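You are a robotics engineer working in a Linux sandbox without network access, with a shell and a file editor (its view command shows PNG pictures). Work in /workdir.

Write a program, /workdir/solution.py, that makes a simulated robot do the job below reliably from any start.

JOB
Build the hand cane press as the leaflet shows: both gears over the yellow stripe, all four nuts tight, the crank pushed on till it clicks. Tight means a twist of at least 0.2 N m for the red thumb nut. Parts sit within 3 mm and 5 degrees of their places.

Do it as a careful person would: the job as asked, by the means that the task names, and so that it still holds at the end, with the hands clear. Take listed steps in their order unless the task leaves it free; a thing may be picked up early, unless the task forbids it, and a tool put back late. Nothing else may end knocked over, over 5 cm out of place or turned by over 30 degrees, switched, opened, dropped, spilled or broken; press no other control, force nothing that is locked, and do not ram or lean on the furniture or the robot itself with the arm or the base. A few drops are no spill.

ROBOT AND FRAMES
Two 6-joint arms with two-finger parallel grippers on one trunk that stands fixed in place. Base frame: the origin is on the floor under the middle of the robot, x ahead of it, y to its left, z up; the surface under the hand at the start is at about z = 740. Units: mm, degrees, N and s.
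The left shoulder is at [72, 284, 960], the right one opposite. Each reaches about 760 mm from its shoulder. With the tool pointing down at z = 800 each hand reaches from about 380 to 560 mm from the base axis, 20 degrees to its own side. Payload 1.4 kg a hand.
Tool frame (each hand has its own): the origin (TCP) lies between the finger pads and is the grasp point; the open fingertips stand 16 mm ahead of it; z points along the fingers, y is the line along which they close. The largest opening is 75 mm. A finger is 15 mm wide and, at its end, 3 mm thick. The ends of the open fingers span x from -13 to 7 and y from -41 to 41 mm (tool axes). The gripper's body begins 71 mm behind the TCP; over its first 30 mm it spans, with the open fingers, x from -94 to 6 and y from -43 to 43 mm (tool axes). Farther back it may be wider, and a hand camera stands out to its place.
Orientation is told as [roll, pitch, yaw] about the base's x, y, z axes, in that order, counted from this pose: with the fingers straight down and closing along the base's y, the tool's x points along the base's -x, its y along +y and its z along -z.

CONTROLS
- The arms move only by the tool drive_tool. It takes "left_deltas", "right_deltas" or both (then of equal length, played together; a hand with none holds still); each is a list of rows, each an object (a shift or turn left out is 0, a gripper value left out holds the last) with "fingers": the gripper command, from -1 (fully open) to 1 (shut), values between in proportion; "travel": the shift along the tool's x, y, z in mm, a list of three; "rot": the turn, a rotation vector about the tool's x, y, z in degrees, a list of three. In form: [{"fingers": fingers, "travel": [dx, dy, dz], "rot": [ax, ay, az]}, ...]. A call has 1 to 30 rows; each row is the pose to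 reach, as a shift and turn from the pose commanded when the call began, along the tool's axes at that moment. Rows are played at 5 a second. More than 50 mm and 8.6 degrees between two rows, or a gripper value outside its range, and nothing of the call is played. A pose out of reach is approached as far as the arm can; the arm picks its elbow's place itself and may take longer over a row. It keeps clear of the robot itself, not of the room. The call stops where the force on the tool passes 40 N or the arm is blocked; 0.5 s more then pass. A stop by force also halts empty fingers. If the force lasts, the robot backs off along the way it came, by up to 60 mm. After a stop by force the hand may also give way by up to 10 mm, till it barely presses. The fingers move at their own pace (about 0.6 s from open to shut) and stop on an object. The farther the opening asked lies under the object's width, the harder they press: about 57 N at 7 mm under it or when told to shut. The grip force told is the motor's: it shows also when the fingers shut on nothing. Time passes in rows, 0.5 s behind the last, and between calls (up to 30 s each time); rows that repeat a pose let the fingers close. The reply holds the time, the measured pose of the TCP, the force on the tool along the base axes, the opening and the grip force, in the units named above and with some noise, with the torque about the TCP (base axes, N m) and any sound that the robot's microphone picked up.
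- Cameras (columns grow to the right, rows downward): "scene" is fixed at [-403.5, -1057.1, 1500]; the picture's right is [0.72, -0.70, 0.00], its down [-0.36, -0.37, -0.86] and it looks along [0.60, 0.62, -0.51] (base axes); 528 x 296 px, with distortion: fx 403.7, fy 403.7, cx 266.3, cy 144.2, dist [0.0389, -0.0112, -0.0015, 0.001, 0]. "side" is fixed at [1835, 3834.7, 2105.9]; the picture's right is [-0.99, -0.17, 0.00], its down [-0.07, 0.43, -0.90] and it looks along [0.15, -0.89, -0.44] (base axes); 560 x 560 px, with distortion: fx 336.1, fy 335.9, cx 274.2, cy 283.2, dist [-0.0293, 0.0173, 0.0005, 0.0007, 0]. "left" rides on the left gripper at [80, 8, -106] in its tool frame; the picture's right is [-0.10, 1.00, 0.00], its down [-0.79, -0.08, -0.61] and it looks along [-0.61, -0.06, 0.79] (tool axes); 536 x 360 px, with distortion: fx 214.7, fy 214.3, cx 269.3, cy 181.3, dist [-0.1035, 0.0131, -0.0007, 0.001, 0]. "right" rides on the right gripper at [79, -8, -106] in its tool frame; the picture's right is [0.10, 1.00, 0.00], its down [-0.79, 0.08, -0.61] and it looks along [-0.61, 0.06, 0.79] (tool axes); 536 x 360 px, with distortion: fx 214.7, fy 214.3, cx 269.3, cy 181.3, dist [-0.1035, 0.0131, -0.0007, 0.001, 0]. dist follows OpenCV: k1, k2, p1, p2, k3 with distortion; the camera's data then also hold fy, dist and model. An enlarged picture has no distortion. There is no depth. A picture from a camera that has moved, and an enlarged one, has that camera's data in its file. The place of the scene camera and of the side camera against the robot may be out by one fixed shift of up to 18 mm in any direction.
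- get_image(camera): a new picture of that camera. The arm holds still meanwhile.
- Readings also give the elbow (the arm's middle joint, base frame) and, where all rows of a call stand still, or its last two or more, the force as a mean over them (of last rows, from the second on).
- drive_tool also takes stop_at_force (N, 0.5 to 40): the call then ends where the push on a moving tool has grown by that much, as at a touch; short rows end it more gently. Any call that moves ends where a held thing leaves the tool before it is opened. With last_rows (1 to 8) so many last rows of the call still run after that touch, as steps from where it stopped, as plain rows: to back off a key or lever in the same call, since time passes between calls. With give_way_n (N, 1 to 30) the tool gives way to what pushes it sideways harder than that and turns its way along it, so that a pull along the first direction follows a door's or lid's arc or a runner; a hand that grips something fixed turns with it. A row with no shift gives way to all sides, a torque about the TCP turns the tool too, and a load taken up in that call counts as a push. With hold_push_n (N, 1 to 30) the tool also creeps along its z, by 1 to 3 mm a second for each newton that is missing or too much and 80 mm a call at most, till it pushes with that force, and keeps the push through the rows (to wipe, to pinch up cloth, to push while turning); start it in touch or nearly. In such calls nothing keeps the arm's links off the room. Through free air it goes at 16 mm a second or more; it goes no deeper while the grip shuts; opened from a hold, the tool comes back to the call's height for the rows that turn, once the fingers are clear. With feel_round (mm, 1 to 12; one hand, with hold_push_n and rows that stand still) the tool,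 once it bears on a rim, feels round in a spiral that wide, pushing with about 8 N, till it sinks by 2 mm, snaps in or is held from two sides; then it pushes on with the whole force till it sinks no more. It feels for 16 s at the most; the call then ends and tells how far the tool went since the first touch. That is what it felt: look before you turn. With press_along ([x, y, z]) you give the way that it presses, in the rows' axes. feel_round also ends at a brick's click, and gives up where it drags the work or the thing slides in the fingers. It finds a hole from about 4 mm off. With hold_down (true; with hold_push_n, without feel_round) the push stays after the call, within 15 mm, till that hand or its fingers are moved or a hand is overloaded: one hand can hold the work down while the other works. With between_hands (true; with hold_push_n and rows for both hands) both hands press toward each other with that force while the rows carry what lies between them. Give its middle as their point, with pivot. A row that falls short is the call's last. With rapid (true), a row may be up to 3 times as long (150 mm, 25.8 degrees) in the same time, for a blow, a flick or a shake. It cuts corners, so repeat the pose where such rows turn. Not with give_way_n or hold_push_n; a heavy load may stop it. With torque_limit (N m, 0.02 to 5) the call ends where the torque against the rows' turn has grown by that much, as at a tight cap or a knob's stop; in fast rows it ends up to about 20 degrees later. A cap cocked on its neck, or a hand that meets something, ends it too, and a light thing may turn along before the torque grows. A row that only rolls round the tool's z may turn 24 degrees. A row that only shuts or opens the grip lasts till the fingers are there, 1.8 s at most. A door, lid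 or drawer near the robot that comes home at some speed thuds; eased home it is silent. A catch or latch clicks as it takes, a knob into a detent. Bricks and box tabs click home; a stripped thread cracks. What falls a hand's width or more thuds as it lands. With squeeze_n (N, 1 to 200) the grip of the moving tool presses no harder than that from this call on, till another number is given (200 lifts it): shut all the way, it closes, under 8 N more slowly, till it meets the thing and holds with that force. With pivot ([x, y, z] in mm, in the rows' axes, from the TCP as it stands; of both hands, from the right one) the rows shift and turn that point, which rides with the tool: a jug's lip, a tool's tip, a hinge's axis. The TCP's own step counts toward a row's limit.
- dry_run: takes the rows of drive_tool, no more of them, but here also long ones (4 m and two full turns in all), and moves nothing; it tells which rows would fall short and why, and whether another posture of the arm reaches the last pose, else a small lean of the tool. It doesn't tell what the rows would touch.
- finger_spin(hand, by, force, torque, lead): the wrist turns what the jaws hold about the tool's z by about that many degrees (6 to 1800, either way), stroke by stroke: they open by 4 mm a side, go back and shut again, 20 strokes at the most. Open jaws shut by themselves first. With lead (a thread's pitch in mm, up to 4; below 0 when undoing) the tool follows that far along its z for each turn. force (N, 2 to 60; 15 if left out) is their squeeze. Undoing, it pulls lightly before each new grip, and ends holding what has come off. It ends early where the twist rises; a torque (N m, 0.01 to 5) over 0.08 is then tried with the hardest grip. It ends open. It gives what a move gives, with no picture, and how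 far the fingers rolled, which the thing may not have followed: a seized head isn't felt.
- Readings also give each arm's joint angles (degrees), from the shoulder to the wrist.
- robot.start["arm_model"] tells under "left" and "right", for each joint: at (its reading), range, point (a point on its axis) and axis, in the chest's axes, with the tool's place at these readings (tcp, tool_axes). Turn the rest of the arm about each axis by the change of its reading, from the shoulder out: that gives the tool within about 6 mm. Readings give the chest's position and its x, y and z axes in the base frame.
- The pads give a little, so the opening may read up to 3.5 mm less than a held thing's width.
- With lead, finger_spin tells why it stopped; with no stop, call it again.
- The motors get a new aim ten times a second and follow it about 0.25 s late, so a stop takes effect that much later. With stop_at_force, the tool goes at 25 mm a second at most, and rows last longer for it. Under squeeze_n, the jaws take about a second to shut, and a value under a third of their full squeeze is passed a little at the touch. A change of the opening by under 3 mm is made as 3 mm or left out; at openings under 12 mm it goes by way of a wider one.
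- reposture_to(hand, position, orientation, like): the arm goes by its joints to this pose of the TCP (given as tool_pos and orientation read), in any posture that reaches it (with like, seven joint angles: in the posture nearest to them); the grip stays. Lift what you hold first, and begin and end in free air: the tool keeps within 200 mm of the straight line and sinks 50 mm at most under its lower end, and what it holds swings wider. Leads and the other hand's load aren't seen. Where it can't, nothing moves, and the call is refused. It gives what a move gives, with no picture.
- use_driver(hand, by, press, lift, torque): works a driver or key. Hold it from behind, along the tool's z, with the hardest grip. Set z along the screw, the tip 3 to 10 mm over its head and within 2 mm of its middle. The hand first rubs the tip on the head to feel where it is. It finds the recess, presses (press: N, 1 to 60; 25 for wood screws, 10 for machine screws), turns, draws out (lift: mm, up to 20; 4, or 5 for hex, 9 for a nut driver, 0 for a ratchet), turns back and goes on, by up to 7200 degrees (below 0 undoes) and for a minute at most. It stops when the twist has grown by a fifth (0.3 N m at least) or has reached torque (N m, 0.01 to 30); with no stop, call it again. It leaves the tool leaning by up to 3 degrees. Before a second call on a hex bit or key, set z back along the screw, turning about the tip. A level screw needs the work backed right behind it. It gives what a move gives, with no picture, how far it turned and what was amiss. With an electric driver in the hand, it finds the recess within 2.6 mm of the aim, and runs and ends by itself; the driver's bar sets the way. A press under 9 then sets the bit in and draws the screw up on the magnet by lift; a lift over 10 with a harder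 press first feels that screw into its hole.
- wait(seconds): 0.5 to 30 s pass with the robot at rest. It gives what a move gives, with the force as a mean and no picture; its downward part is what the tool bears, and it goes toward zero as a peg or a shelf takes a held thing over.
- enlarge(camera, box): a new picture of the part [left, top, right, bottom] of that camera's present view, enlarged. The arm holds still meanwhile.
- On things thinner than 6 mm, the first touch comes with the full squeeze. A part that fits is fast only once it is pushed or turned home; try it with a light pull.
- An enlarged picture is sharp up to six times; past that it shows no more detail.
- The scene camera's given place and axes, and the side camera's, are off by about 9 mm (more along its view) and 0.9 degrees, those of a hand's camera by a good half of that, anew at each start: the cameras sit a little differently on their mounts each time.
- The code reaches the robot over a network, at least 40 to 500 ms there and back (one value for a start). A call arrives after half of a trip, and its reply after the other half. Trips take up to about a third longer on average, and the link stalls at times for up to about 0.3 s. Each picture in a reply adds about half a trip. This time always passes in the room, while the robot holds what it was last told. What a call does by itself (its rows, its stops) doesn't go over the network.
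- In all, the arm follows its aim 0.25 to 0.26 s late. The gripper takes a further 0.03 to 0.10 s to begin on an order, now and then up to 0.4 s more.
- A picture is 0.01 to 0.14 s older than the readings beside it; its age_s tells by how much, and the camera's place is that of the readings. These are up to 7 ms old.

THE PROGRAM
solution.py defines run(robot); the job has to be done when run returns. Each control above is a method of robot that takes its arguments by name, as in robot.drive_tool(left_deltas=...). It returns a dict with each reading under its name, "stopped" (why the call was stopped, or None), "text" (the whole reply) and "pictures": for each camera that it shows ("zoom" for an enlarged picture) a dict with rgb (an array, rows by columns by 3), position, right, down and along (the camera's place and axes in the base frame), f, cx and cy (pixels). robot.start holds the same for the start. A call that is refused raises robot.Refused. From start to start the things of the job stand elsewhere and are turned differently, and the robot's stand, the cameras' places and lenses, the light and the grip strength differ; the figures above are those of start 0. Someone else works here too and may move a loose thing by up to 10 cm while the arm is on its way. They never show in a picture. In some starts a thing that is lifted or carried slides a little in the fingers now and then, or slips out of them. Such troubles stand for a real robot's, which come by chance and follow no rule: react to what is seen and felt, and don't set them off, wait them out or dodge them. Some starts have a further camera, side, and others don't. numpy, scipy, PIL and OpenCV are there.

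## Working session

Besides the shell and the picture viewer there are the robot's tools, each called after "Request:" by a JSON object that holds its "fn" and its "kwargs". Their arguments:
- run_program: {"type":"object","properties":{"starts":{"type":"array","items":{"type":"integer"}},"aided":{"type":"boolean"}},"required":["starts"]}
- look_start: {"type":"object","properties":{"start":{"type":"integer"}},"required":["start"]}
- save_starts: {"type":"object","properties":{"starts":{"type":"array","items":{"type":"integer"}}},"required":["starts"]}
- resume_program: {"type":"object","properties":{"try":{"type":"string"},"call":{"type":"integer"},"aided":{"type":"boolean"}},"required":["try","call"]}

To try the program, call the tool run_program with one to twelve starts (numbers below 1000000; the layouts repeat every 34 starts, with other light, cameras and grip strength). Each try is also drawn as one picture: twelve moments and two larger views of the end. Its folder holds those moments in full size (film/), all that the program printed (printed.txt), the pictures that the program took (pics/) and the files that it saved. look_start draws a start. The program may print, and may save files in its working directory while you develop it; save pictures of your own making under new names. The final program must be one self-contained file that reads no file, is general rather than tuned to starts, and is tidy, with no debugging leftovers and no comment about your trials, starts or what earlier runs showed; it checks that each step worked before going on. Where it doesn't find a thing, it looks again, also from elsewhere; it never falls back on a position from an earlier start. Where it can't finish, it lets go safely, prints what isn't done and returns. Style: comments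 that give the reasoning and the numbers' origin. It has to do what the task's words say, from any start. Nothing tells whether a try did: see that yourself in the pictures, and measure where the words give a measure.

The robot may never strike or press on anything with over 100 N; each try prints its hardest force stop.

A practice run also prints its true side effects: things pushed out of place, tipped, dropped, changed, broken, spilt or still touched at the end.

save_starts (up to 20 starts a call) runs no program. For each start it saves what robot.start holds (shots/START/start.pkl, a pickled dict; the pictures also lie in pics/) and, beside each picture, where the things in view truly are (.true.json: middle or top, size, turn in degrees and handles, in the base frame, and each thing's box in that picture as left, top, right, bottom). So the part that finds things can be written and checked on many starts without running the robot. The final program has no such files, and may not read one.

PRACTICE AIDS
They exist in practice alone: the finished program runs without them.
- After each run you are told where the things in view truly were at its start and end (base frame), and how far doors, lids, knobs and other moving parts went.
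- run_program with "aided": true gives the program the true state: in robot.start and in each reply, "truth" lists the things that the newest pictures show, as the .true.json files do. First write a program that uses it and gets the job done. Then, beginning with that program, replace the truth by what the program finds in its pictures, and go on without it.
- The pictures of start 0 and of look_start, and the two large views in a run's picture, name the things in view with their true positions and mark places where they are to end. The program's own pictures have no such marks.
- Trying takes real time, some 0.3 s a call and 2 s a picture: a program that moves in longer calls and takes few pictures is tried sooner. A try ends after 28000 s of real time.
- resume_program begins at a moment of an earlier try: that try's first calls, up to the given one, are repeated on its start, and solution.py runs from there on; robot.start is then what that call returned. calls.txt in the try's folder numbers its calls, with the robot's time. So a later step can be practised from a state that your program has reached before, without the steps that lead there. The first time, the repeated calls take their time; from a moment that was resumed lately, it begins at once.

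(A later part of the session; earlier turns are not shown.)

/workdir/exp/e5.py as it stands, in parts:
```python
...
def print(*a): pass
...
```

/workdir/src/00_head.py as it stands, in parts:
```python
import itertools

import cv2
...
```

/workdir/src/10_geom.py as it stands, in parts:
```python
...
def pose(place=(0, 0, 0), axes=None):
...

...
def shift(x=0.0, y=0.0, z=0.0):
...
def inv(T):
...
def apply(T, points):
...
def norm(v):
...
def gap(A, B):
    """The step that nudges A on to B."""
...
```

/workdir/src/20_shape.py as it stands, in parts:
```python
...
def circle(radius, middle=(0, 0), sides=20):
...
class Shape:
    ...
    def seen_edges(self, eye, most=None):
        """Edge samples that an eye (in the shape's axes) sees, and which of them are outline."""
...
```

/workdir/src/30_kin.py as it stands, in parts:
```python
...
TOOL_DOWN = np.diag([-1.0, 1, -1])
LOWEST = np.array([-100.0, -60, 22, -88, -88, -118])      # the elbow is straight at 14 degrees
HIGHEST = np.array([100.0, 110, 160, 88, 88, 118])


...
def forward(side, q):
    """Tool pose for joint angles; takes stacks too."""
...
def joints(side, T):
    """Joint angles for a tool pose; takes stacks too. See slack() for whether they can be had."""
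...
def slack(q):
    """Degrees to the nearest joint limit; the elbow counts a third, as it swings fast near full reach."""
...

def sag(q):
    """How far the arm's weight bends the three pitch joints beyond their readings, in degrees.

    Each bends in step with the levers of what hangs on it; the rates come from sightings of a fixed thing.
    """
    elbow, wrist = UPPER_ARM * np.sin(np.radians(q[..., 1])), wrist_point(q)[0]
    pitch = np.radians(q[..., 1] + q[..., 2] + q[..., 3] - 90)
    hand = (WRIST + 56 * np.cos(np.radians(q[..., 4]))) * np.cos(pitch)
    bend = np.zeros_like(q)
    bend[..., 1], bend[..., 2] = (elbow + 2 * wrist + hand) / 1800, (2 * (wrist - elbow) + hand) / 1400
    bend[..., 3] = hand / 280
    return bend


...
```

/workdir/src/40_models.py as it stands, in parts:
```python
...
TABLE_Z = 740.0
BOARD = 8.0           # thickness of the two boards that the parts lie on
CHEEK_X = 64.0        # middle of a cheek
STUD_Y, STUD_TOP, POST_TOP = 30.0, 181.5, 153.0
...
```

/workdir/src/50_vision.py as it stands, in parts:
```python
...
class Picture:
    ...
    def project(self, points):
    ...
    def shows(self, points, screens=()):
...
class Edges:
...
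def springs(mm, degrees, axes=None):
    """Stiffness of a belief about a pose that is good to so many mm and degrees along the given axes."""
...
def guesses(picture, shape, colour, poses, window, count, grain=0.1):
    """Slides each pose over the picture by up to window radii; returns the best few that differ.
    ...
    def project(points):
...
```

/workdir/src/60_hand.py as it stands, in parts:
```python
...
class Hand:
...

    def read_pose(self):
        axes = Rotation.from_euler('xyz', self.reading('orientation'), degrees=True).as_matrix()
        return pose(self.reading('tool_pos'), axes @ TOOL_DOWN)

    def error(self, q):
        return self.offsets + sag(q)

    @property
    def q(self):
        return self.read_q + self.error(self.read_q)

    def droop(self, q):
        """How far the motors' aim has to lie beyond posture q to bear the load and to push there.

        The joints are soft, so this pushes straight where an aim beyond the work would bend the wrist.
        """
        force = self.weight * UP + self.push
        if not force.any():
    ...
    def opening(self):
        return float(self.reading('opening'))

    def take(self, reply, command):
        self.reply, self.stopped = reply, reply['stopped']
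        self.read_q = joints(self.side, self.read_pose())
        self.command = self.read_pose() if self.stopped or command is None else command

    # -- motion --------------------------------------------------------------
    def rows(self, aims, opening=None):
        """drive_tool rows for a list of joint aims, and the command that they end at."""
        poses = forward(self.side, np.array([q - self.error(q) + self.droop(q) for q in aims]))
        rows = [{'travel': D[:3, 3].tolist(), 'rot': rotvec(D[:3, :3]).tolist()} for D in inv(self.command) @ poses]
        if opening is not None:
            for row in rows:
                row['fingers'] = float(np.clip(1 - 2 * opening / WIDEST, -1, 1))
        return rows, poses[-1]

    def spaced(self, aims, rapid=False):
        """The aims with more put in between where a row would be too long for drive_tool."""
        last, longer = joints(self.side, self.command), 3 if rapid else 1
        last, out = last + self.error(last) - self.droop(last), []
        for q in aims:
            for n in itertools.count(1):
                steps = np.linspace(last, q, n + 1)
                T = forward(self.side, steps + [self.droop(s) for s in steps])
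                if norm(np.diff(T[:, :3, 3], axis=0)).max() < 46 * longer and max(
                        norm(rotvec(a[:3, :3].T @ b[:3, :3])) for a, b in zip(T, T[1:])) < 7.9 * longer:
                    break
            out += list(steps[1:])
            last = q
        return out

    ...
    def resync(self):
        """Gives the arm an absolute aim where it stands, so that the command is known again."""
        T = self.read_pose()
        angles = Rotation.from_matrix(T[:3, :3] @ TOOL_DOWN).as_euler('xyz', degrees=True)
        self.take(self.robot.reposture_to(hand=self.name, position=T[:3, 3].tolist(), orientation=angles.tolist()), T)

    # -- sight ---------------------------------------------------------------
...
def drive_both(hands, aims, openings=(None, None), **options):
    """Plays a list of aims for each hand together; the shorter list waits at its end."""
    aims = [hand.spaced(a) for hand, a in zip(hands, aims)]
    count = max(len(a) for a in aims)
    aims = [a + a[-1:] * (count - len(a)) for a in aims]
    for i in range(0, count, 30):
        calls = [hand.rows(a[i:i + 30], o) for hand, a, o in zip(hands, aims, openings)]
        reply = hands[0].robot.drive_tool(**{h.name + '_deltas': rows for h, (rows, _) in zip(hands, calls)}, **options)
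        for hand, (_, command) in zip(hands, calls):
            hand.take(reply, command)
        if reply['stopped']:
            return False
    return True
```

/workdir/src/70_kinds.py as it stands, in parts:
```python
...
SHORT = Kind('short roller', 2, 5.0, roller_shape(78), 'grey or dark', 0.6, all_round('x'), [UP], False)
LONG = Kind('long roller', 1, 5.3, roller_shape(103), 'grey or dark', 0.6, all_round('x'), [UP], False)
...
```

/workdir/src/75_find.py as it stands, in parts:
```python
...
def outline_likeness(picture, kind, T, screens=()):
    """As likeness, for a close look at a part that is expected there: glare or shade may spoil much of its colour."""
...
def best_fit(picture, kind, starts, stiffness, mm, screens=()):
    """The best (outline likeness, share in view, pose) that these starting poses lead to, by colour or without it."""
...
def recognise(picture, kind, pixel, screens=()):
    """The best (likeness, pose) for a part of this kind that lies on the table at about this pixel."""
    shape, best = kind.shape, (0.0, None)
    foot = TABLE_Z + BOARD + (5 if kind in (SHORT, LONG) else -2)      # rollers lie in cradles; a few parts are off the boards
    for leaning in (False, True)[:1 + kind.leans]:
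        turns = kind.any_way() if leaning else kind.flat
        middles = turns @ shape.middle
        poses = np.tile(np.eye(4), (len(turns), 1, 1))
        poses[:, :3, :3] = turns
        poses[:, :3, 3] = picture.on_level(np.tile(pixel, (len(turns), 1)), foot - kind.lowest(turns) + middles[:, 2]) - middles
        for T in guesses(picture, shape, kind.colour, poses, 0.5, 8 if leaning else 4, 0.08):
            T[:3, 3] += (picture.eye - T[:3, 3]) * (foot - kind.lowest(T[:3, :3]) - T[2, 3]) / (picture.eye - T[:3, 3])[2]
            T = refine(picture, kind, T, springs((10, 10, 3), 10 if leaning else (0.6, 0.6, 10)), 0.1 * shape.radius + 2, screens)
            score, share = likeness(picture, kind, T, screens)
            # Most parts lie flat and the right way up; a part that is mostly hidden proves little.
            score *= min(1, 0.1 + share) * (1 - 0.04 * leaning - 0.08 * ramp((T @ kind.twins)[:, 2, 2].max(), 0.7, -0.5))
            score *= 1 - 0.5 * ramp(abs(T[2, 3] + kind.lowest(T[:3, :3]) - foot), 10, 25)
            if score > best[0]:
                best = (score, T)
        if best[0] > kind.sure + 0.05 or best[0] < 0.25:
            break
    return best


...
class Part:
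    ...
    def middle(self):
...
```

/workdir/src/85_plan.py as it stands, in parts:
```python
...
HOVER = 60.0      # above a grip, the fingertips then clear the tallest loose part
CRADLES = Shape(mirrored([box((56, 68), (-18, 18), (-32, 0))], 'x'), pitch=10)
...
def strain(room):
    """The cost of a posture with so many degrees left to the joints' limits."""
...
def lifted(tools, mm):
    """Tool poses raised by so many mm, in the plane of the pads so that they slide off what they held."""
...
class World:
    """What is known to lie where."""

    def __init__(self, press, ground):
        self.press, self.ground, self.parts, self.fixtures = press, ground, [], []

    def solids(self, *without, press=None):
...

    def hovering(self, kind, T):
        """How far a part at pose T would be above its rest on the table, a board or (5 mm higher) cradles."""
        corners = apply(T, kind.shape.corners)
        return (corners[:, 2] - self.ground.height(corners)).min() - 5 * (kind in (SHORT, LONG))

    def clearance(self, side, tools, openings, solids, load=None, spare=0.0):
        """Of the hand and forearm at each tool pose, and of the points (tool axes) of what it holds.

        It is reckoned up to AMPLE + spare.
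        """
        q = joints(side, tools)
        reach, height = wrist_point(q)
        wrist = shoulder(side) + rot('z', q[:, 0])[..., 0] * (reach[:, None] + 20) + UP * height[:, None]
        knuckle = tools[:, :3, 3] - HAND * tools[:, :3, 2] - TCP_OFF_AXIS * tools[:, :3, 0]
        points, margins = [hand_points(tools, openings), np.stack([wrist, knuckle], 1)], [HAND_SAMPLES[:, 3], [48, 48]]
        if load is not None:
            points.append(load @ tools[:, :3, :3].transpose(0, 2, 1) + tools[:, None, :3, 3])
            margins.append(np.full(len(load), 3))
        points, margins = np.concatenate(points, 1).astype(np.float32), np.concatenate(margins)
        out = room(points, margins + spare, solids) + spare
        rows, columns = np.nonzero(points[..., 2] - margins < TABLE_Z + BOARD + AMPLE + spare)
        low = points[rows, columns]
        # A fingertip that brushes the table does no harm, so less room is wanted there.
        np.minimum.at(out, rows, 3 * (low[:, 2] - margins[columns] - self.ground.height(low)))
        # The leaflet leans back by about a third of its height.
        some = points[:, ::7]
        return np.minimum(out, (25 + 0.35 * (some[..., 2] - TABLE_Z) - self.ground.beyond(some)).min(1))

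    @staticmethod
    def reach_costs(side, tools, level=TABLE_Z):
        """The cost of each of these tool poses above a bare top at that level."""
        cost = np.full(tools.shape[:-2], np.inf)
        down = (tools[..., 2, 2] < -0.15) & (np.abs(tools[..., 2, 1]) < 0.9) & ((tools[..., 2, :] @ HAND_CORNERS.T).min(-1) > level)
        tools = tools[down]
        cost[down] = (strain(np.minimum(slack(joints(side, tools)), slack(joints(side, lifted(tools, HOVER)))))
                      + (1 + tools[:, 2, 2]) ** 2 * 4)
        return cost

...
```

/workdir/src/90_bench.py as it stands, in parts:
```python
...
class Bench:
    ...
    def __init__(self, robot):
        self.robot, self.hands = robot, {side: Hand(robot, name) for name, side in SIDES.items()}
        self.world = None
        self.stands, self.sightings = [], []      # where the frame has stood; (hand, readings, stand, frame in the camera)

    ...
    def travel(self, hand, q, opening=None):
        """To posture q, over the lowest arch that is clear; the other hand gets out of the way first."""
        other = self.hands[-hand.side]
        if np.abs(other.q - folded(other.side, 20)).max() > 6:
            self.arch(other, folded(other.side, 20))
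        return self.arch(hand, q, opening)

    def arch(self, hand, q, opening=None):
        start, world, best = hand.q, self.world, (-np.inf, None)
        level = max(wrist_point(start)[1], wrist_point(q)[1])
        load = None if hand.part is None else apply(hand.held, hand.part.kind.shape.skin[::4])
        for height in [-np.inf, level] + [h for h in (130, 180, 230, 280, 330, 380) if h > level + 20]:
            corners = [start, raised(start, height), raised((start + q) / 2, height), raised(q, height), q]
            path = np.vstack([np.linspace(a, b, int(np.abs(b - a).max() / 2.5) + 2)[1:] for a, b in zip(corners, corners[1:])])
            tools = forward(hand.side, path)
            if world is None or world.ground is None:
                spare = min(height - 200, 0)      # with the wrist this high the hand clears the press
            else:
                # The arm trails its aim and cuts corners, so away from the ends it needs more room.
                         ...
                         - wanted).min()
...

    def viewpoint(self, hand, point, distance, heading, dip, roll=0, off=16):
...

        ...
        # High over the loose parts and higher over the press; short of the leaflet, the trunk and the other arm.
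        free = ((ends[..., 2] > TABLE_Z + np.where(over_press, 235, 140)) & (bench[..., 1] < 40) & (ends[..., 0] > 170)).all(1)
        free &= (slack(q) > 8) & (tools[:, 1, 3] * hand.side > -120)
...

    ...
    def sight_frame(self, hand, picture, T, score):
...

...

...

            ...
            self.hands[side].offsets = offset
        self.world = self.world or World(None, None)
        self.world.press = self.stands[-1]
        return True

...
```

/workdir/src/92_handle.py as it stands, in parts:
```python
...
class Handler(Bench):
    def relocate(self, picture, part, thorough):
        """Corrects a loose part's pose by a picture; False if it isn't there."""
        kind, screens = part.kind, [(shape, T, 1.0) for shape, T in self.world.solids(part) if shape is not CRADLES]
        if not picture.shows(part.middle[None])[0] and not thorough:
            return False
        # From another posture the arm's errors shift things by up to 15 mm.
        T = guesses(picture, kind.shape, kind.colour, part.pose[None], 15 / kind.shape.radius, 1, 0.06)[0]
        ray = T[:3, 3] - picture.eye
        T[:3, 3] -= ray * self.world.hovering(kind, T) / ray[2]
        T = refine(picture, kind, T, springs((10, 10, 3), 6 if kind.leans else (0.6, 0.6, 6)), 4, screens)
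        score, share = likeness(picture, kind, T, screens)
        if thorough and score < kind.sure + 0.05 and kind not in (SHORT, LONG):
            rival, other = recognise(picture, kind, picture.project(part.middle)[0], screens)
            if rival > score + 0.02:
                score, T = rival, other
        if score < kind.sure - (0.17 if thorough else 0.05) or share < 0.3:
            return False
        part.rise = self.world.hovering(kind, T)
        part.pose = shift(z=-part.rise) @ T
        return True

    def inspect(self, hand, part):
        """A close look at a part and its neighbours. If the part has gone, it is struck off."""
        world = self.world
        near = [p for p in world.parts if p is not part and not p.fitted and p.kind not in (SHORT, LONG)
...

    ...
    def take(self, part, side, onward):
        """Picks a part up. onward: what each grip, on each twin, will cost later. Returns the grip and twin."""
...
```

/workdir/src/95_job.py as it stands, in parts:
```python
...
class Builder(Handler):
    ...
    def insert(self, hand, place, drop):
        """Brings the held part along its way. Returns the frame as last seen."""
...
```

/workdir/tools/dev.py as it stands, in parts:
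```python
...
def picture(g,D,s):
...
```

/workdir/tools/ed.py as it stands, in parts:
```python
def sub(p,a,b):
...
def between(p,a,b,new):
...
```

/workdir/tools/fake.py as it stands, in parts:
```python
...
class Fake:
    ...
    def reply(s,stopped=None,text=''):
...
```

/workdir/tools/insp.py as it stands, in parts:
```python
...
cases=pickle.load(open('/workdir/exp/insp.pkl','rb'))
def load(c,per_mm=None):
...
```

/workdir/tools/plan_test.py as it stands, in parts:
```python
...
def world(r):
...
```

```bash
cd /workdir; cat tools/fake.py tools/sum.py tools/lg.sh tools/off.py tools/ed.py tools/build.sh; ls; ls runs 2>/dev/null | tail -3; ls tries 2>/dev/null | tail -22
```

```text
# logic smoke test with a perfect robot and stubbed vision
import sys; sys.path.insert(0,'/workdir/tools')
from off import *
offline(globals())
def look2(s,*a,**k):
    p=_look(s,*a,**k); p.fits={}; p.n=0; return p
Hand.look=look2
def fit(picture,shape,T,*a,**k): return T,0.8,None
def likeness(*a,**k): return 0.8,1.0
def guesses(picture,shape,colour,poses,*a,**k): return [poses[0].copy()]
class Fake:
    start=None; Refused=KeyError; turned=0
    def __init__(s): s.T={}; s.open={'left':75.,'right':75.}; s.t=0; s.rows=0
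    def reply(s,stopped=None,text=''):
        r=dict(stopped=stopped,text=text,time=s.t)
        for n,T in s.T.items():
            r.update({n+'_tool_pos':T[:3,3],n+'_orientation':Rotation.from_matrix(T[:3,:3]@TOOL_DOWN).as_euler('xyz',degrees=True),n+'_opening':s.open[n],n+'_contact_force':np.zeros(3),n+'_ft_torque':np.zeros(3),n+'_finger_force':0.,n+'_joint angles':np.zeros(7)})
        return r
    def drive_tool(s,**k):
        stopped=None
        for h in JOB[0].hands.values():
            rows=k.get(h.name+'_deltas')
            if not rows: continue
            assert len(rows)<=30; last=np.eye(4); m=3 if k.get('rapid') else 1
            for r in rows:
                D=pose(r.get('travel',(0,0,0)),from_rotvec(r.get('rot',(0,0,0)))); g=gap(last,D); assert norm(g[:3])<50*m and norm(g[3:])<8.6*m,g; last=D
                if 'fingers' in r: s.open[h.name]=(1-r['fingers'])*37.5 or WIDTH[0]
            s.T[h.name]=h.command@last; s.t+=len(rows)*.2+.5
            if k.get('torque_limit'):
                s.turned+=1
                if s.turned%16 in(14,15,0): stopped='torque'
        return s.reply(stopped,'heard: click' if np.random.rand()<0.3 and STATE.get('where')=='push_on' else '')
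    def enlarge(s,camera,box):
        h=[h for h in JOB[0].hands.values() if h.name==camera][0]; C=s.T[camera]@h.told_mount; r=s.reply()
        r['pictures']={'zoom':dict(rgb=np.zeros((36,54,3),np.uint8),position=C[:3,3],right=C[:3,0],down=C[:3,1],along=C[:3,2],f=10,cx=27,cy=18)}; return r
    def wait(s,seconds): return s.reply()
WIDTH=[25.]
_sq=World.pick_costs
def pc(s,side,part,*a,**k):
    c=_sq(s,side,part,*a,**k); return c
_g=Hand.grip
def g(s,o,**k):
    f=sys._getframe(1).f_locals
    if o==0 and 'kind' in f and 'i' in f: WIDTH[0]=float(f['kind'].widths[f['i']])
    _g(s,o,**k)
Hand.grip=g
F=Fake(); robot=Spy(F)
job=restore(robot,sys.argv[1] if len(sys.argv)>1 else '/workdir/runs/015_start2/ck/near.pkl')
for h in job.hands.values(): F.T[h.name]=h.read_pose()
for p in job.world.parts:
    if p.kind is BRIDGE and len(sys.argv)<2: p.pose=pose((666,p.pose[1,3],755),rot('z',90))
_s=Builder.sight; N=[0]
def sight(s,hand,press):
    N[0]+=1
    if N[0] in (3,17,40): raise Mishap('test')
    return _s(s,hand,press)
Builder.sight=sight
if hasattr(job,'build'): job.build()
else:
  for n,step in enumerate(job.steps):
    for m in range(1 if step[0].kind is CRANK else len(step)):
        job.attempt(job.fit_part,step); print(n,m,STATE['calls'],round(F.t),round(time.process_time()),end=' | ',flush=True)
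import resource; print("RSS",resource.getrusage(resource.RUSAGE_SELF).ru_maxrss/1e3)
import sys,re,glob
for d in sorted(glob.glob(f'/workdir/runs/{sys.argv[1]}_*'),key=lambda d:int(d.split('start')[1])):
    out=[];ev=[]
    for l in open(d+'/log.txt'):
        w=l.split()
        if len(w)<2: continue
        if w[1]=='CHECKPOINT':
            s=''; last=None;n=0
            for e in ev+[None]:
                if e==last: n+=1
                else:
                    if last: s+=last+(str(n) if n>1 else '')+' '
                    last,n=e,1
            out.append(f"{w[2]}@{w[0]}"+(f"[{s.strip()}]" if s else '')); ev=[]; tail=' '.join(w[7:])
        elif w[1]=='MISHAP': ev.append('M:'+('slip' if 'slipped' in l else 'slid' if 'slid' in l else 'nogo' if 'not go' in l else 'frame' if 'frame' in l else w[-1]))
        elif w[1]=='UNFINISHED': ev.append('UNF:'+w[2])
        elif w[1]=='take' and w[2]=='->' and w[3]=='None': ev.append('miss')
        elif w[1]=='inspect' and w[2]=='->' and w[3]=='False': ev.append('gone')
        elif w[1]=='put_down' and w[2]!='->': ev.append('put')
        elif w[1]=='drag' and w[2]!='->': ev.append('drag')
        elif w[1]=='advance' and w[2]=='->' and w[3]=='False': ev.append('snag')
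        elif w[1]=='REFUSED' or w[0].startswith('Traceback'): ev.append('CRASH')
        elif 'heard' in l: ev.append(l.split('heard:')[1].split()[0].strip(','))
    print(d.split('_')[-1],' '.join(out),ev,tail)
#!/bin/bash
# lg.sh RUN from to [grep -v pattern] [width]
awk -v a=$2 -v b=$3 '$1>=a && $1<=b' /workdir/runs/$1/log.txt | grep -vE "${4:-@@@}" | sed 's/  */ /g; s/\[ /[/g; s/ \]/]/g' | cut -c1-${5:-150}
# offline: load sources + spy's restore
import sys; sys.path.insert(0,'/workdir/tools')
from dev import *
def offline(g):
    load_src('99',g); os.makedirs('/tmp/off',exist_ok=True); os.chdir('/tmp/off'); exec(open('/workdir/exp/spy.py').read(),g)
def sub(p,a,b):
    p='/workdir/src/'+p; s=open(p).read(); assert a in s,(p,a); open(p,'w').write(s.replace(a,b))
def between(p,a,b,new):
    p='/workdir/src/'+p; s=open(p).read(); i=s.index(a); j=s.index(b,i) if b else len(s); open(p,'w').write(s[:i]+new+s[j:])
#!/bin/bash
# usage: build.sh UPTO extra.py
cd /workdir; : > solution.py
for f in src/*.py; do n=$(basename $f); [[ ${n:0:2} > $1 ]] || cat $f >> solution.py; done
shift; for f in "$@"; do cat $f >> solution.py; done
python3 -m py_compile solution.py
__pycache__
exp
pics
runs
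shots
solution.py
src
start0
tools
view
024_start5
024_start9
025_start21
```

```bash
cd /workdir; grep -h '!!' runs/024_*/log.txt | sed 's/^ *[0-9]* *//' | sed 's/[0-9.-]\+/N/g' | cut -c1-220 | sort | uniq -c | sort -rn | head -30; python3 tools/sum.py 024 | cut -c1-900
```

```text
     75 !! drive_tool None right hand out of reach, approached as far as the arm can: row N (row N: joint N, N at its end (N is at the shoulder); short by N mm and N degrees)
     54 !! drive_tool stopped in row N (left hand): the torque grew by the amount asked; the commanded pose is now the measured one stopped in row N (left hand): the torque grew by the amount asked; the commanded pose is now the
     41 !! drive_tool None left hand out of reach, approached as far as the arm can: row N (row N: the arm can't take that pose from this posture; short by N mm and N degrees)
     25 !! drive_tool stopped in row N (right hand): the torque grew by the amount asked; the commanded pose is now the measured one stopped in row N (right hand): the torque grew by the amount asked; the commanded pose is now t
     24 !! drive_tool None right hand out of reach, approached as far as the arm can: row N (row N: joint N at its end (N is at the shoulder); short by N mm and N degrees)
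     22 !! drive_tool stopped in row N (left hand): the held thing left the tool; the commanded pose is now the measured one stopped in row N (left hand): the held thing left the tool; the commanded pose is now the measured one
      4 !! drive_tool None heard: thud
      3 !! drive_tool None right hand out of reach, approached as far as the arm can: row N (row N: the arm would meet the other arm; short by N mm and N degrees)
      3 !! drive_tool None left hand out of reach, approached as far as the arm can: row N (row N: the arm would meet the robot's body; short by N mm and N degrees)
      3 !! drive_tool None left hand out of reach, approached as far as the arm can: row N (row N: joint N at its end (N is at the shoulder); short by N mm and N degrees)
      2 !! drive_tool stopped in row N (left hand): the held thing left the tool; the commanded pose is now the measured one heard: thud | stopped in row N (left hand): the held thing left the tool; the commanded pose is now the
      2 !! drive_tool stopped in row N (left hand): the force on the tool passed its limit at N N (the readings are from after the stop); the commanded pose is now the measured one stopped in row N (left hand): the force on the 
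      1 !! drive_tool stopped in row N (right hand): the held thing left the tool; the commanded pose is now the measured one stopped in row N (right hand): the held thing left the tool; the commanded pose is now the measured on
      1 !! drive_tool None heard: thud, thud
start1 survey@74 near@111[drag] s0_0@187[snag2] s1_0@260[snag4] s2_0@299[gone miss gone miss] s2_1@393[miss put snag2] s3_0@435 s4_0@466 s4_1@521[put snag] s5_0@690[snag8 M:nogo put gone miss gone miss gone miss gone miss gone miss gone miss gone miss] s6_0@718 s6_1@740 s7_0@774[snag] s7_1@816[snag] s8_0@952 s8_1@1109 s8_2@1240[snag] s8_3@1545[thud2] s9_0@1579 s10_0@1631[snag] [] cpu 81.23 rss 492 23:19:50
start2 survey@74 near@104[drag3] s0_0@104[UNF:neither] s1_0@151 s2_0@290[snag8 M:nogo put gone miss gone miss gone miss gone miss gone miss gone miss gone miss gone miss gone miss gone miss UNF:no] s2_1@330[gone miss gone miss gone miss gone miss gone miss gone miss gone miss gone miss gone miss gone miss UNF:no] s7_0@373[put] s7_1@426[put] s8_0@707 s8_1@1071 s8_2@1269[gone miss put] s8_3@1320[gone miss gone miss gone miss gone miss gone miss gone miss gone miss gone miss gone miss gone miss UNF:no] s9_0@1438[put4 miss put3 miss2 UNF:no] [] cpu 77.08 rss 506 22:56:36
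start3 survey@52 near@98[put drag3] s0_0@98[UNF:neither] s1_0@138 s2_0@207[gone miss gone miss gone miss gone miss gone miss gone miss gone miss gone miss gone miss gone miss UNF:no] s2_1@277[gone miss gone miss gone miss gone miss gone miss gone miss gone miss gone miss gone miss gone miss UNF:no] s7_0@319[put] s7_1@361[put] s8_0@648 s8_1@1188[snag8 M:nogo put snag6 thud] s8_2@1482 s8_3@1512[UNF:neither] s9_0@1601[M:frame put drag3] [] cpu 76.22 rss 348 23:10:05
start4 survey@52 near@118[M:slip put drag] s0_0@174[snag] s1_0@221[snag] s2_0@354[snag8 M:nogo put] s2_1@504[put10 UNF:no] s7_0@536 s7_1@571[snag] s8_0@707 s8_1@864 s8_2@992 s8_3@1156[put] s9_0@1182 [] cpu 55.27 rss 432 23:00:56
start5 survey@52 near@103[put drag] s0_0@124[UNF:no] s1_0@169 s2_0@199 s2_1@233 s3_0@283 s4_0@313 s4_1@359[put] s5_0@414[gone miss UNF:no] s7_0@441 s7_1@467 s8_0@601 s8_1@756 s8_2@890 s8_3@944[gone miss2 put miss2 UNF:no] s9_0@970 [] cpu 132.17 rss 388 22:52:02
start9 survey@52 near@104[put drag] s0_0@125[miss3 UNF:no] s1_0@174 s2_0@207 s2_1@241 s3_0@284 s4_0@320 s4_1@368[put] s5_0@433[gone miss gone miss UNF:no] s7_0@460 s7_1@487 s8_0@620 s8_1@739 s8_2@898[gone miss] s8_3@1030 s9_0@1058 [] cpu 107.86 rss 381 22:54:07
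start10 survey@74 near@104[drag3] s0_0@104[UNF:neither] s1_0@144 s2_0@175 s2_1@671[put M:slip snag8 M:nogo put snag8 M:nogo put gone miss gone miss gone miss gone miss gone miss gone miss snag8 M:nogo put snag8 M:nogo put snag8 M:nogo UNF:the] s7_0@719[put gone miss gone miss] s7_1@748 s8_0@918 s8_1@1086 s8_2@1399[thud] s8_3@1698 s9_0@1930[snag8 M:nogo put M:slid put M:slip snag8 M:nogo put] [] cpu 71.05 rss 497 23:25:18
start12 survey@52 near@99[put drag] s0_0@323[snag8 M:nogo put miss snag] s1_0@362 s2_0@392 s2_1@552[put10 UNF:no] s7_0@582 s7_1@611 s8_0@728 s8_1@874 s8_2@996 s8_3@1293[thud] s9_0@1325[miss] [] cpu 54.58 rss 339 23:02:52
start17 survey@52 near@116[M:slip put drag] s0_0@161 s1_0@200 s2_0@239[snag] s2_1@455[snag8 M:nogo put snag8 M:nogo put] s3_0@616[gone miss snag8 M:nogo put miss gone miss] s4_0@645 s4_1@676 s5_0@707 s6_0@732 s6_1@760 s7_0@794 s7_1@826 s8_0@943 s8_1@1080 s8_2@1328[snag4] s8_3@1376[M:frame UNF:the] s9_0@1387[UNF:the] s10_0@1398[UNF:the] [] cpu 76.12 rss 339 23:00:39
start21 survey@52 near@98[put drag3] s0_0@140 s1_0@202[thud M:slip thud M:slip] s2_0@233 s2_1@260 s3_0@303[gone miss] s4_0@343 s4_1@400[miss put] s5_0@441[miss] s6_0@508[miss2 gone miss gone miss gone miss gone miss gone miss gone miss gone miss gone miss UNF:no] s6_1@568[gone miss gone miss gone miss gone miss gone miss gone miss gone miss gone miss gone miss gone miss UNF:no] s7_0@737[miss10 UNF:no] s7_1@901[miss10 UNF:no] s9_0@946[miss] s10_0@1056[gone miss gone miss gone miss gone miss gone miss gone miss gone miss gone miss gone miss gone miss UNF:no] [] cpu 71.00 rss 388 22:44:39
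```

```bash
cd /workdir; cp -r src /tmp/src_024; grep -n 'slack(' src/*.py tools/*.py | cut -c1-170; cat tools/insp.py tools/pk.py; cat tools/plan_test.py; sed -n 1,60p src/20_shape.py
```

```text
src/30_kin.py:50:    """Joint angles for a tool pose; takes stacks too. See slack() for whether they can be had."""
src/30_kin.py:63:def slack(q):
src/85_plan.py:73:        cost[down] = (strain(np.minimum(slack(joints(side, tools)), slack(joints(side, lifted(tools, HOVER)))))
src/85_plan.py:120:            here = strain(slack(joints(side, tools)) + grace) + np.where(tools[:, 2, 2] < 0.1 + 0.05 * grace, 0, np.inf)
src/85_plan.py:134:        free = (slack(joints(side, tools)) > 5) & (slack(joints(side, shift(z=35) @ tools)) > 1)
src/90_bench.py:82:        free &= (slack(q) > 8) & (tools[:, 1, 3] * hand.side > -120)
src/92_handle.py:208:            costs = strain(slack(joints(hand.side, tools))).max(0) + tightness(world.clearance(hand.side, tools[0], 42, world.solids()))
import sys; sys.path.insert(0,'/workdir/tools')
from dev import *
load_src('99',globals())
K={k.name:k for k in KINDS+[LONG]}
cases=pickle.load(open('/workdir/exp/insp.pkl','rb'))
def load(c,per_mm=None):
    s=pickle.load(open(f"{c['run']}/ov/{c['n']:04d}.pkl",'rb')); d=dict(s['pic']); d['rgb']=cv2.imdecode(d['rgb'],1)
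    now=d['f']/apply(inv(s['camera']),apply(c['T'],K[c['kind']].shape.middle))[2]
    if per_mm and 0<per_mm<now:
        k=per_mm/now; h,w=d['rgb'].shape[:2]; d['rgb']=cv2.resize(d['rgb'],None,fx=k,fy=k,interpolation=cv2.INTER_AREA)
        d['f']*=k; d['cx']=(d['cx']+.5)*k-.5; d['cy']=(d['cy']+.5)*k-.5
    half=s['opening']/2; tool=s['tool']
    pic=Picture(d,s['camera'],[(FINGER_SHAPES[0], tool @ shift(y=half), 1), (FINGER_SHAPES[1], tool @ shift(y=-half), 1),(BODY_SHAPE, tool, 3.0)],s['gains'])
    g=Ground.__new__(Ground); g.boards=c['boards']; w=World(c['press'],g); w.parts=[Part(K[n],T) for n,T in c['others']]
    job=Handler.__new__(Handler); job.world=w
    return job,pic,Part(K[c['kind']],c['T'].copy()),now
import sys; sys.path.insert(0,'/workdir/tools')
from dev import *
load_src('99',globals())
K={k.name:k for k in KINDS+[LONG]}
def pk(f):
    s=pickle.load(open(f,'rb')); d=dict(s['pic']); d['rgb']=cv2.imdecode(d['rgb'],1)
    half=s['opening']/2; tool=s['tool']
    s['picture']=Picture(d,s['camera'],[(FINGER_SHAPES[0], tool @ shift(y=half), 1), (FINGER_SHAPES[1], tool @ shift(y=-half), 1),(BODY_SHAPE, tool, 3.0)],s['gains'])
    return s
def num(f): return int(f[-8:-4])
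def start(f): return int(f.split('start')[1].split('/')[0])
import sys; sys.path.insert(0,'/workdir/tools')
from dev import *
t=time.time(); load_src('85',globals()); print('load',time.time()-t,len(HAND_SAMPLES),[(k.name,k.grips.shape[:2]) for k in KINDS])
K={k.name:k for k in KINDS+[LONG]}
def world(r):
    table,boards,F,parts=pickle.load(open(f'/workdir/runs/{r}/world.pkl','rb'))
    G=Ground.__new__(Ground); G.bench,G.table,G.boards=F,table,boards
    G.cells=apply(F,np.stack(np.meshgrid(np.arange(-570, 570, 3.), np.arange(-390, 240, 3.), [4.]), -1)[:, :, 0])
    W=World(F,G); W.parts=[Part(K[n],T) for n,T in parts]; W.fixtures=[(CRADLES,p.pose) for p in W.parts if p.kind in(SHORT,LONG)]
    for p in W.parts:
        if p.kind not in (SHORT,LONG):
            low=p.pose[2,3]+p.kind.lowest(p.pose[:3,:3]); g=G.height(apply(p.pose,p.kind.shape.corners)); p.pose[2,3]-=(apply(p.pose,p.kind.shape.corners)[:,2]-g).min()
    return W
def desc(T,F):
    L=inv(F)@T; return f"tilt{np.degrees(np.arccos(-T[2,2])):.0f} x{L[:3,0].round(1)}"
def simulate(W,verbose=False):
    steps=leaflet()
    for step in steps:
        for n in range(1 if step[0].kind is CRANK else len(step)):
            places=step if step[0].kind is CRANK else [p for p in step if p.part is None]; kind=step[0].kind; t=time.time()
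            plans={s:np.array([W.place_costs(s,p,W.press) for p in places]) for s in(1,-1)}; E={s:p[:,0].min(0) for s,p in plans.items()}; msg=''
            cand=[p for p in W.parts if p.kind is kind and not p.fitted]
            if not cand: print(kind.name,'missing'); continue
            for hop in range(4):
                ST={(p,s):W.pick_costs(s,p)[0] for p in cand for s in(1,-1)}
                D={k:v.min(1)+E[k[1]].min(1)+kind.grip_costs for k,v in ST.items()}; p,s=min(D,key=lambda k:D[k].min()); c=D[p,s].min()
                if c<np.inf: break
                p=min(cand,key=lambda p:min(ST[p,s].min() for s in(1,-1))); st=W.stopover(p,{s:ST[p,s] for s in E},E)
                msg+=f' | at {p.middle.round()} up {p.pose[2,:3].round(1)} start '+' '.join(f'{ST[p,s].min():.1f}/{W.table_costs(s,kind,p.pose@kind.grips,[]).min():.1f}/{W.reach_costs(s,p.pose@kind.grips).min():.1f}' for s in(1,-1))+(f' stop {st[0]:.1f} side{st[1]} at{st[2][:3,3].round()}' if st else ' NONE')
                if not st: break
                p.pose=st[2]
            place=places[0]
            if c<np.inf:
                i=D[p,s].argmin(); j=E[s][i].argmin(); k=plans[s][:,0,i,j].argmin(); place=places[k]
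                msg+=f' | direct {c:.1f} side{s} drop{plans[s][k,1,i,j]:.0f} {kind.grips[i,j][:3,3].round()} '+desc(W.press@place.pose@kind.grips[i,j],W.press)+(f' spin{rotvec(place.pose[:3,:3])[0]:.0f}' if kind is CRANK else '')
            p.fitted=True; p.pose=place.pose; place.part=p
            if kind is NUT:
                o=[(W.strokes(s,place,next(pinches((0,0,3),Y_AXIS,-UP,26,[a],[9]))[0]).max(),s,a) for s in(1,-1) for a in range(-40,41,5)]
                o=max(o,key=lambda o:min(o[0],200)-abs(o[2])); msg+=f' stroke {o}'
                if o[0]<120: msg+=' start'
            if verbose or 'start' in msg or c>14 or kind is CRANK: print(f'{kind.name:12s}{place.pose[:2,3]} t{time.time()-t:.1f} goal',' '.join(f'{E[s].min():.1f}' for s in E),msg,flush=True)
if __name__=='__main__':
  for r in sys.argv[1:]:
    if r=='-v': continue
    W=world(r); F=W.press; d=np.clip(F[0,3]-435,0,175); W.press=F@shift(y=-d); print('==',r,W.press[:2,3]); simulate(W,'-v' in sys.argv)
# ----------------------------------------------------------------------------
# Solid models: unions of convex pieces, with their edges and surface sampled
# ----------------------------------------------------------------------------
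def box(x, y, z):
    return np.array(list(itertools.product(x, y, z)), float)


def prism(axis, span, outline):
    """A convex outline in the two other coordinates, drawn out along an axis."""
    k = 'xyz'.index(axis)
    return np.vstack([np.insert(np.array(outline, float), k, s, axis=1) for s in span])


def circle(radius, middle=(0, 0), sides=20):
    a = np.arange(sides) * 2 * np.pi / sides
    return radius * np.c_[np.cos(a), np.sin(a)] + middle


def lathe(axis, profile, middle=(0, 0), sides=20):
    """A convex body of revolution; profile lists (place along the axis, radius)."""
    return np.vstack([prism(axis, [s], circle(r, middle, sides)) for s, r in profile])


def mirrored(pieces, axis):
    flip = np.where(np.arange(3) == 'xyz'.index(axis), -1, 1)
    return list(pieces) + [p * flip for p in pieces]


class Shape:
    """pieces: corner arrays of convex solids. marks: (closed outline, normal) drawn on a face.

    pitch is the distance between the sample points on edges; the surface gets one per 2 pitches.
    """

    def __init__(self, pieces, marks=(), pitch=2.0, shiny=False):
        self.pieces, self.corners = pieces, np.vstack(list(pieces) + [m for m, _ in marks])
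        self.middle = (self.corners.min(0) + self.corners.max(0)) / 2
        self.radius = norm(self.corners - self.middle).max()
        planes, edges, faces, first = [], [], [], 0
        for piece in pieces:
            hull = ConvexHull(piece)
            n = hull.equations[:, :3]
            planes.append(np.unique(hull.equations.round(5) + 0.0, axis=0))
            faces += [(piece[s], m) for s, m in zip(hull.simplices, n)]
            for i, (simplex, beside) in enumerate(zip(hull.simplices, hull.neighbors)):
                for k, j in enumerate(beside):
                    if j > i and n[i] @ n[j] < 0.9995:
                        edges.append([*(np.delete(simplex, k) + first), *n[i], *n[j]])
            first += len(piece)
        self.planes = np.vstack(planes).astype(np.float32)
        self.firsts = np.cumsum([0] + [len(p) for p in planes[:-1]])
        for outline, n in marks:
            edges += [[first + i, first + (i + 1) % len(outline), *n, *n] for i in range(len(outline))]
            first += len(outline)
        self._sample_edges(np.array(edges), pitch)
        self._sample_surface(faces, 2 * pitch)
        self.plain = np.ones(len(self.points), bool)      # edges that have the part's own colour
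        self.probes = box(*zip(self.corners.min(0), self.corners.max(0)))
        self.shiny, self.views = shiny, {}
```

```bash
cd /workdir; cat > /tmp/e1.py <<'EOF'
import sys; sys.path.insert(0,'/workdir/tools')
from ed import *
sub('30_kin.py','''LOWEST = np.array([-100.0, -60, 22, -88, -88, -118])      # the elbow is straight at 14 degrees
HIGHEST = np.array([100.0, 110, 160, 88, 88, 118])
''','''# The elbow is straight at 14 degrees; swung in by over 80 degrees, an arm meets the other one.
LOWEST = np.array([-80.0, -60, 20, -88, -88, -118])
HIGHEST = np.array([80.0, 110, 168, 88, 88, 118])
''')
sub('30_kin.py',"See slack() for whether","See Hand.slack for whether")
between('30_kin.py','def slack(q):','def sag(q):','')
sub('60_hand.py','''    @property
    def q(self):
''','''    def slack(self, tools):
        """Degrees to the nearest joint limit at each tool pose. The elbow swings fast near full reach: it counts a third."""
        q = joints(self.side, tools)
        q -= self.error(q)
        return np.minimum((q - LOWEST) / (1, 1, 3, 1, 1, 1), HIGHEST - q).min(-1)

    @property
    def q(self):
''')
sub('60_hand.py','''        self.command = self.read_pose() if self.stopped or command is None else command
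''','''        self.command = self.read_pose() if self.stopped else command
        if 'out of reach' in reply['text'] and not self.stopped:
            self.resync()
            self.stopped = 'out of reach'
''')
sub('60_hand.py','''        poses = forward(self.side, np.array([q - self.error(q) + self.droop(q) for q in aims]))
''','''        poses = forward(self.side, np.array([self.aim_for(q) for q in aims]))
''')
sub('60_hand.py','''    # -- motion --------------------------------------------------------------
''','''    # -- motion --------------------------------------------------------------
    def aim_for(self, q):
        """What the motors are told for a true posture."""
        return np.clip(q - self.error(q) + self.droop(q), LOWEST + (-20, -20, -4, 0.5, 0.5, 0.5), HIGHEST + (20, 5, 5, -0.5, -0.5, -0.5))

''')
sub('60_hand.py','''        last, longer = joints(self.side, self.command), 3 if rapid else 1
        last, out = last + self.error(last) - self.droop(last), []
''','''        last, longer = joints(self.side, self.command), 3 if rapid else 1
        last, out = last + self.error(last) - self.droop(last), []
''')
sub('60_hand.py','''                T = forward(self.side, steps + [self.droop(s) for s in steps])
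''','''                T = forward(self.side, np.array([self.aim_for(s) for s in steps]))
''')
sub('60_hand.py','''        self.take(self.robot.reposture_to(hand=self.name, position=T[:3, 3].tolist(), orientation=angles.tolist()), T)
''','''        self.command = T
        with contextlib.suppress(self.robot.Refused):
            self.take(self.robot.reposture_to(hand=self.name, position=T[:3, 3].tolist(), orientation=angles.tolist()), T)
''')
sub('00_head.py','import itertools\n','import contextlib\nimport itertools\n')
sub('60_hand.py','''        if reply['stopped']:
            return False''','''        if any(hand.stopped for hand in hands):
            return False''')
# world knows the hands
sub('85_plan.py','''    def __init__(self, press, ground):
        self.press, self.ground, self.parts, self.fixtures = press, ground, [], []
''','''    def __init__(self, hands):
        self.hands, self.press, self.ground, self.parts, self.fixtures = hands, None, None, [], []
''')
sub('85_plan.py','''    @staticmethod
    def reach_costs(side, tools, level=TABLE_Z):''','''    def reach_costs(self, side, tools, level=TABLE_Z):''')
sub('85_plan.py','''        tools = tools[down]
        cost[down] = (strain(np.minimum(slack(joints(side, tools)), slack(joints(side, lifted(tools, HOVER)))))
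                      + (1 + tools[:, 2, 2]) ** 2 * 4)
''','''        tools, slack = tools[down], self.hands[side].slack
        cost[down] = strain(np.minimum(slack(tools), slack(lifted(tools, HOVER)))) + (1 + tools[:, 2, 2]) ** 2 * 4
''')
sub('85_plan.py','strain(slack(joints(side, tools)) + grace)','strain(self.hands[side].slack(tools) + grace)')
sub('85_plan.py','''        free = (slack(joints(side, tools)) > 5) & (slack(joints(side, shift(z=35) @ tools)) > 1)
''','''        free = (self.hands[side].slack(tools) > 5) & (self.hands[side].slack(shift(z=35) @ tools) > 1)
''')
sub('85_plan.py','''        # The leaflet leans back''','''        # The robot's trunk ends about 175 mm ahead of its axis and 925 mm up.
        out = np.minimum(out, (np.maximum(points[..., 0] - 175, points[..., 2] - 925) - margins).min(1))
        # The leaflet leans back''')
sub('90_bench.py','(ends[..., 0] > 170)','(ends[..., 0] > 185)')
sub('90_bench.py','(slack(q) > 8)','(hand.slack(tools) > 8)')
sub('90_bench.py','        self.world = None\n','        self.world = World(self.hands)\n')
sub('90_bench.py','if world is None or world.ground is None:','if world.ground is None:')
sub('90_bench.py','        self.world = self.world or World(None, None)\n','')
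sub('92_handle.py','strain(slack(joints(hand.side, tools))).max(0)','strain(hand.slack(tools)).max(0)')
EOF
python3 /tmp/e1.py; grep -n "take(.*None" src/*.py; grep -h "out of reach" runs/024_*/log.txt | sed 's/^ *[0-9]* *//' | awk 'NR%14==0' | cut -c1-260
```

```text
!! drive_tool None right hand out of reach, approached as far as the arm can: row 7 (row 7: the arm would meet the other arm; short by 4.0 mm and 1.0 degrees)
!! drive_tool None left hand out of reach, approached as far as the arm can: row 1 (row 1: the arm can't take that pose from this posture; short by 41.0 mm and 2.0 degrees)
!! drive_tool None left hand out of reach, approached as far as the arm can: row 1 (row 1: the arm can't take that pose from this posture; short by 44.0 mm and 2.0 degrees)
!! drive_tool None right hand out of reach, approached as far as the arm can: row 1 (row 1: joint 4 at its end (1 is at the shoulder); short by 21.0 mm and 4.0 degrees)
!! drive_tool None right hand out of reach, approached as far as the arm can: row 2 (row 2: joint 4 at its end (1 is at the shoulder); short by 39.0 mm and 7.0 degrees)
!! drive_tool None right hand out of reach, approached as far as the arm can: row 1 (row 1: joint 1, 4 at its end (1 is at the shoulder); short by 32.0 mm and 7.0 degrees)
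!! drive_tool None right hand out of reach, approached as far as the arm can: row 1 (row 1: joint 1, 4 at its end (1 is at the shoulder); short by 32.0 mm and 7.0 degrees)
!! drive_tool None right hand out of reach, approached as far as the arm can: row 1 (row 1: joint 1, 4 at its end (1 is at the shoulder); short by 30.0 mm and 6.0 degrees)
!! drive_tool None right hand out of reach, approached as far as the arm can: row 1 (row 1: joint 1, 4 at its end (1 is at the shoulder); short by 44.0 mm and 7.0 degrees)
!! drive_tool None right hand out of reach, approached as far as the arm can: row 1 (row 1: joint 1, 4 at its end (1 is at the shoulder); short by 29.0 mm and 7.0 degrees)
```

```bash
cd /workdir; cat > /tmp/e2.py <<'EOF'
import sys; sys.path.insert(0,'/workdir/tools')
from ed import *
sub('90_bench.py','''        return self.arch(hand, q, opening)

    def arch''','''        return self.arch(hand, q, opening) or self.arch(hand, q, opening)

    def arch''')
between('92_handle.py','    def relocate(','    def inspect(','''    def relocate(self, picture, part, thorough):
        """Corrects a loose part's pose by a picture; False if it isn't there."""
        kind, screens, roller = part.kind, self.world.screens(part), part.kind in (SHORT, LONG)
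        if not picture.shows(part.middle[None])[0] and not thorough:
            return False
        # From another posture the arm's errors shift things by up to 15 mm.
        T = guesses(picture, kind.shape, kind.colour, part.pose[None], 15 / kind.shape.radius, 1, 0.06)[0]
        ray = T[:3, 3] - picture.eye
        T[:3, 3] -= ray * self.world.hovering(kind, T) / ray[2]
        stiffness = springs((10, 10, 3), 6 if kind.leans else (0.6, 0.6, 6))
        score, share, T = best_fit(picture, kind, [T, part.pose][:1 + thorough], stiffness, 4, screens)
        if thorough and score < GOOD_FIT and not roller:
            other = recognise(picture, kind, picture.project(part.middle)[0], screens)[1]
            rival = (0,) if other is None else best_fit(picture, kind, [other], springs(3, 3), 2, screens)
            if rival[0] > score + 0.03 and rival[1] > 0.3:
                score, share, T = rival
        if score < FAIR_FIT - 0.1 * roller + 0.06 * (not thorough) or share < 0.3:
            # Behind its neighbours it can't be checked; the fingers will tell.
            return thorough and outline_likeness(picture, kind, part.pose, screens)[1] < 0.4
        part.rise = self.world.hovering(kind, T)
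        part.pose = shift(z=-part.rise) @ T
        return True

''')
sub('85_plan.py','''    def hovering(self''','''    def screens(self, part, press=None):
        """What may hide a part from a camera."""
        return [(shape, T, 1.0) for shape, T in self.solids(part, press=press) if shape is not CRADLES]

    def hovering(self''')
sub('85_plan.py',"- 5 * (kind in (SHORT, LONG))","- CRADLE * (kind in (SHORT, LONG))")
sub('85_plan.py',"a board or (5 mm higher) cradles","a board or cradles")
sub('75_find.py',"(5 if kind in (SHORT, LONG) else -2)","(CRADLE if kind in (SHORT, LONG) else -2)")
sub('40_models.py',"CHEEK_X = 64.0 ","CRADLE = 4.7          # a roller's cradles hold its gear this high above the board\nCHEEK_X = 64.0 ")
sub('75_find.py','''def likeness(''','''FAIR_FIT, GOOD_FIT = 0.62, 0.78      # outline likenesses: a wrong fit stays under the first; above the second it can't be bettered


def likeness(''')
EOF
python3 /tmp/e2.py; sed -i 's/w=World(c\[.press.\],g);/w=World(None); w.press=c["press"]; w.ground=g;/' tools/insp.py
cat > /tmp/t_rel.py <<'EOF'
import sys; sys.path.insert(0,'/workdir/tools')
from insp import *
import insp
S=[0]
_b=insp.best_fit
def b(*a,**k):
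    r=_b(*a,**k); S.append(r[:2]); return r
insp.best_fit=b
t=time.time(); bad=[]
for i,c in enumerate(cases):
    if i%2!=int(sys.argv[1]): continue
    job,pic,part,now=load(c); T0=part.pose.copy(); S.clear()
    ok=job.relocate(pic,part,True); g=gap(T0,part.pose); ang=min(norm(gap(T0@tw,part.pose)[3:]) for tw in part.kind.twins)
    if not ok or max(s[0] for s in S)<0.68 or norm(g[:3])>12 or ang>20: print(i,c['run'].split('_')[-1],c['n'],c['kind'],ok,np.round(S,2).tolist(),g[:3].round(),round(ang),{k:v for k,v in c.items() if k in('ok','result')})
print(time.time()-t)
EOF
(python3 /tmp/t_rel.py 0 > /tmp/a0 2>&1 & python3 /tmp/t_rel.py 1 > /tmp/a1 2>&1; wait); cat /tmp/a0 /tmp/a1 | sort -n
```

```text
5.50885272026062
6.901099443435669
9 start1 642 long roller True [[0.63, 0.75]] [-1.  1.  1.] 1 {}
10 start1 694 black block True [[0.32, 1.0], [0.86, 0.97]] [-21.  -4.   0.] 42 {}
18 start1 1547 feed plate True [[0.24, 1.0], [0.86, 0.98]] [ 45. -14.   1.] 2 {}
23 start10 684 bridge True [[0.25, 0.14], [0.57, 0.53]] [0. 0. 0.] 0 {}
24 start10 689 bridge False [[0.34, 0.48], [0.5, 1.0]] [0. 0. 0.] 0 {}
49 start17 457 short roller True [[0.56, 0.75]] [-9.  2.  1.] 2 {}
68 start2 1075 nut True [[0.0, 0.0]] [0. 0. 0.] 0 {}
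86 start21 950 crank True [[0.0, 0.0]] [0. 0. 0.] 0 {}
107 start4 996 nut True [[0.77, 1.0], [0.85, 1.0]] [4. 5. 0.] 179 {}
116 start5 363 long roller False [[0.49, 0.81]] [0. 0. 0.] 0 {}
126 start9 109 pan True [[0.51, 1.0], [0.65, 1.0]] [-17.  -6.  16.] 92 {}
133 start9 371 long roller False [[0.36, 0.99]] [0. 0. 0.] 0 {}
```

```bash
cd /workdir; cat > /tmp/t_v.py <<'EOF'
import sys; sys.path.insert(0,'/workdir/tools')
from insp import *
ims=[]
for i in map(int,sys.argv[1:]):
    job,pic,part,now=load(cases[i]); job.relocate(pic,part,True)
    im=(255*np.clip(pic.rgb/255,0,1)**0.8).astype(np.uint8)
    S,T=part.kind.shape,part.pose; T=shift(z=part.rise)@T
    k,_=S.seen_edges(apply(inv(T),pic.eye)); X=apply(T,S.points[k]); X=X[pic.shows(X,job.world.screens(part))]
    for a,b in pic.project(X)[0].round().astype(int): cv2.circle(im,(int(a),int(b)),1,(255,255,0),-1)
    ims.append(cv2.resize(im[::-1,::-1],(540,400)))
while len(ims)%3: ims.append(ims[0]*0)
cv2.imwrite('/workdir/view/a.png',np.vstack([np.hstack(ims[i:i+3]) for i in range(0,len(ims),3)])[...,::-1])
EOF
python3 /tmp/t_v.py 23 24 9 49 126 68
```

```text
(no output)
```

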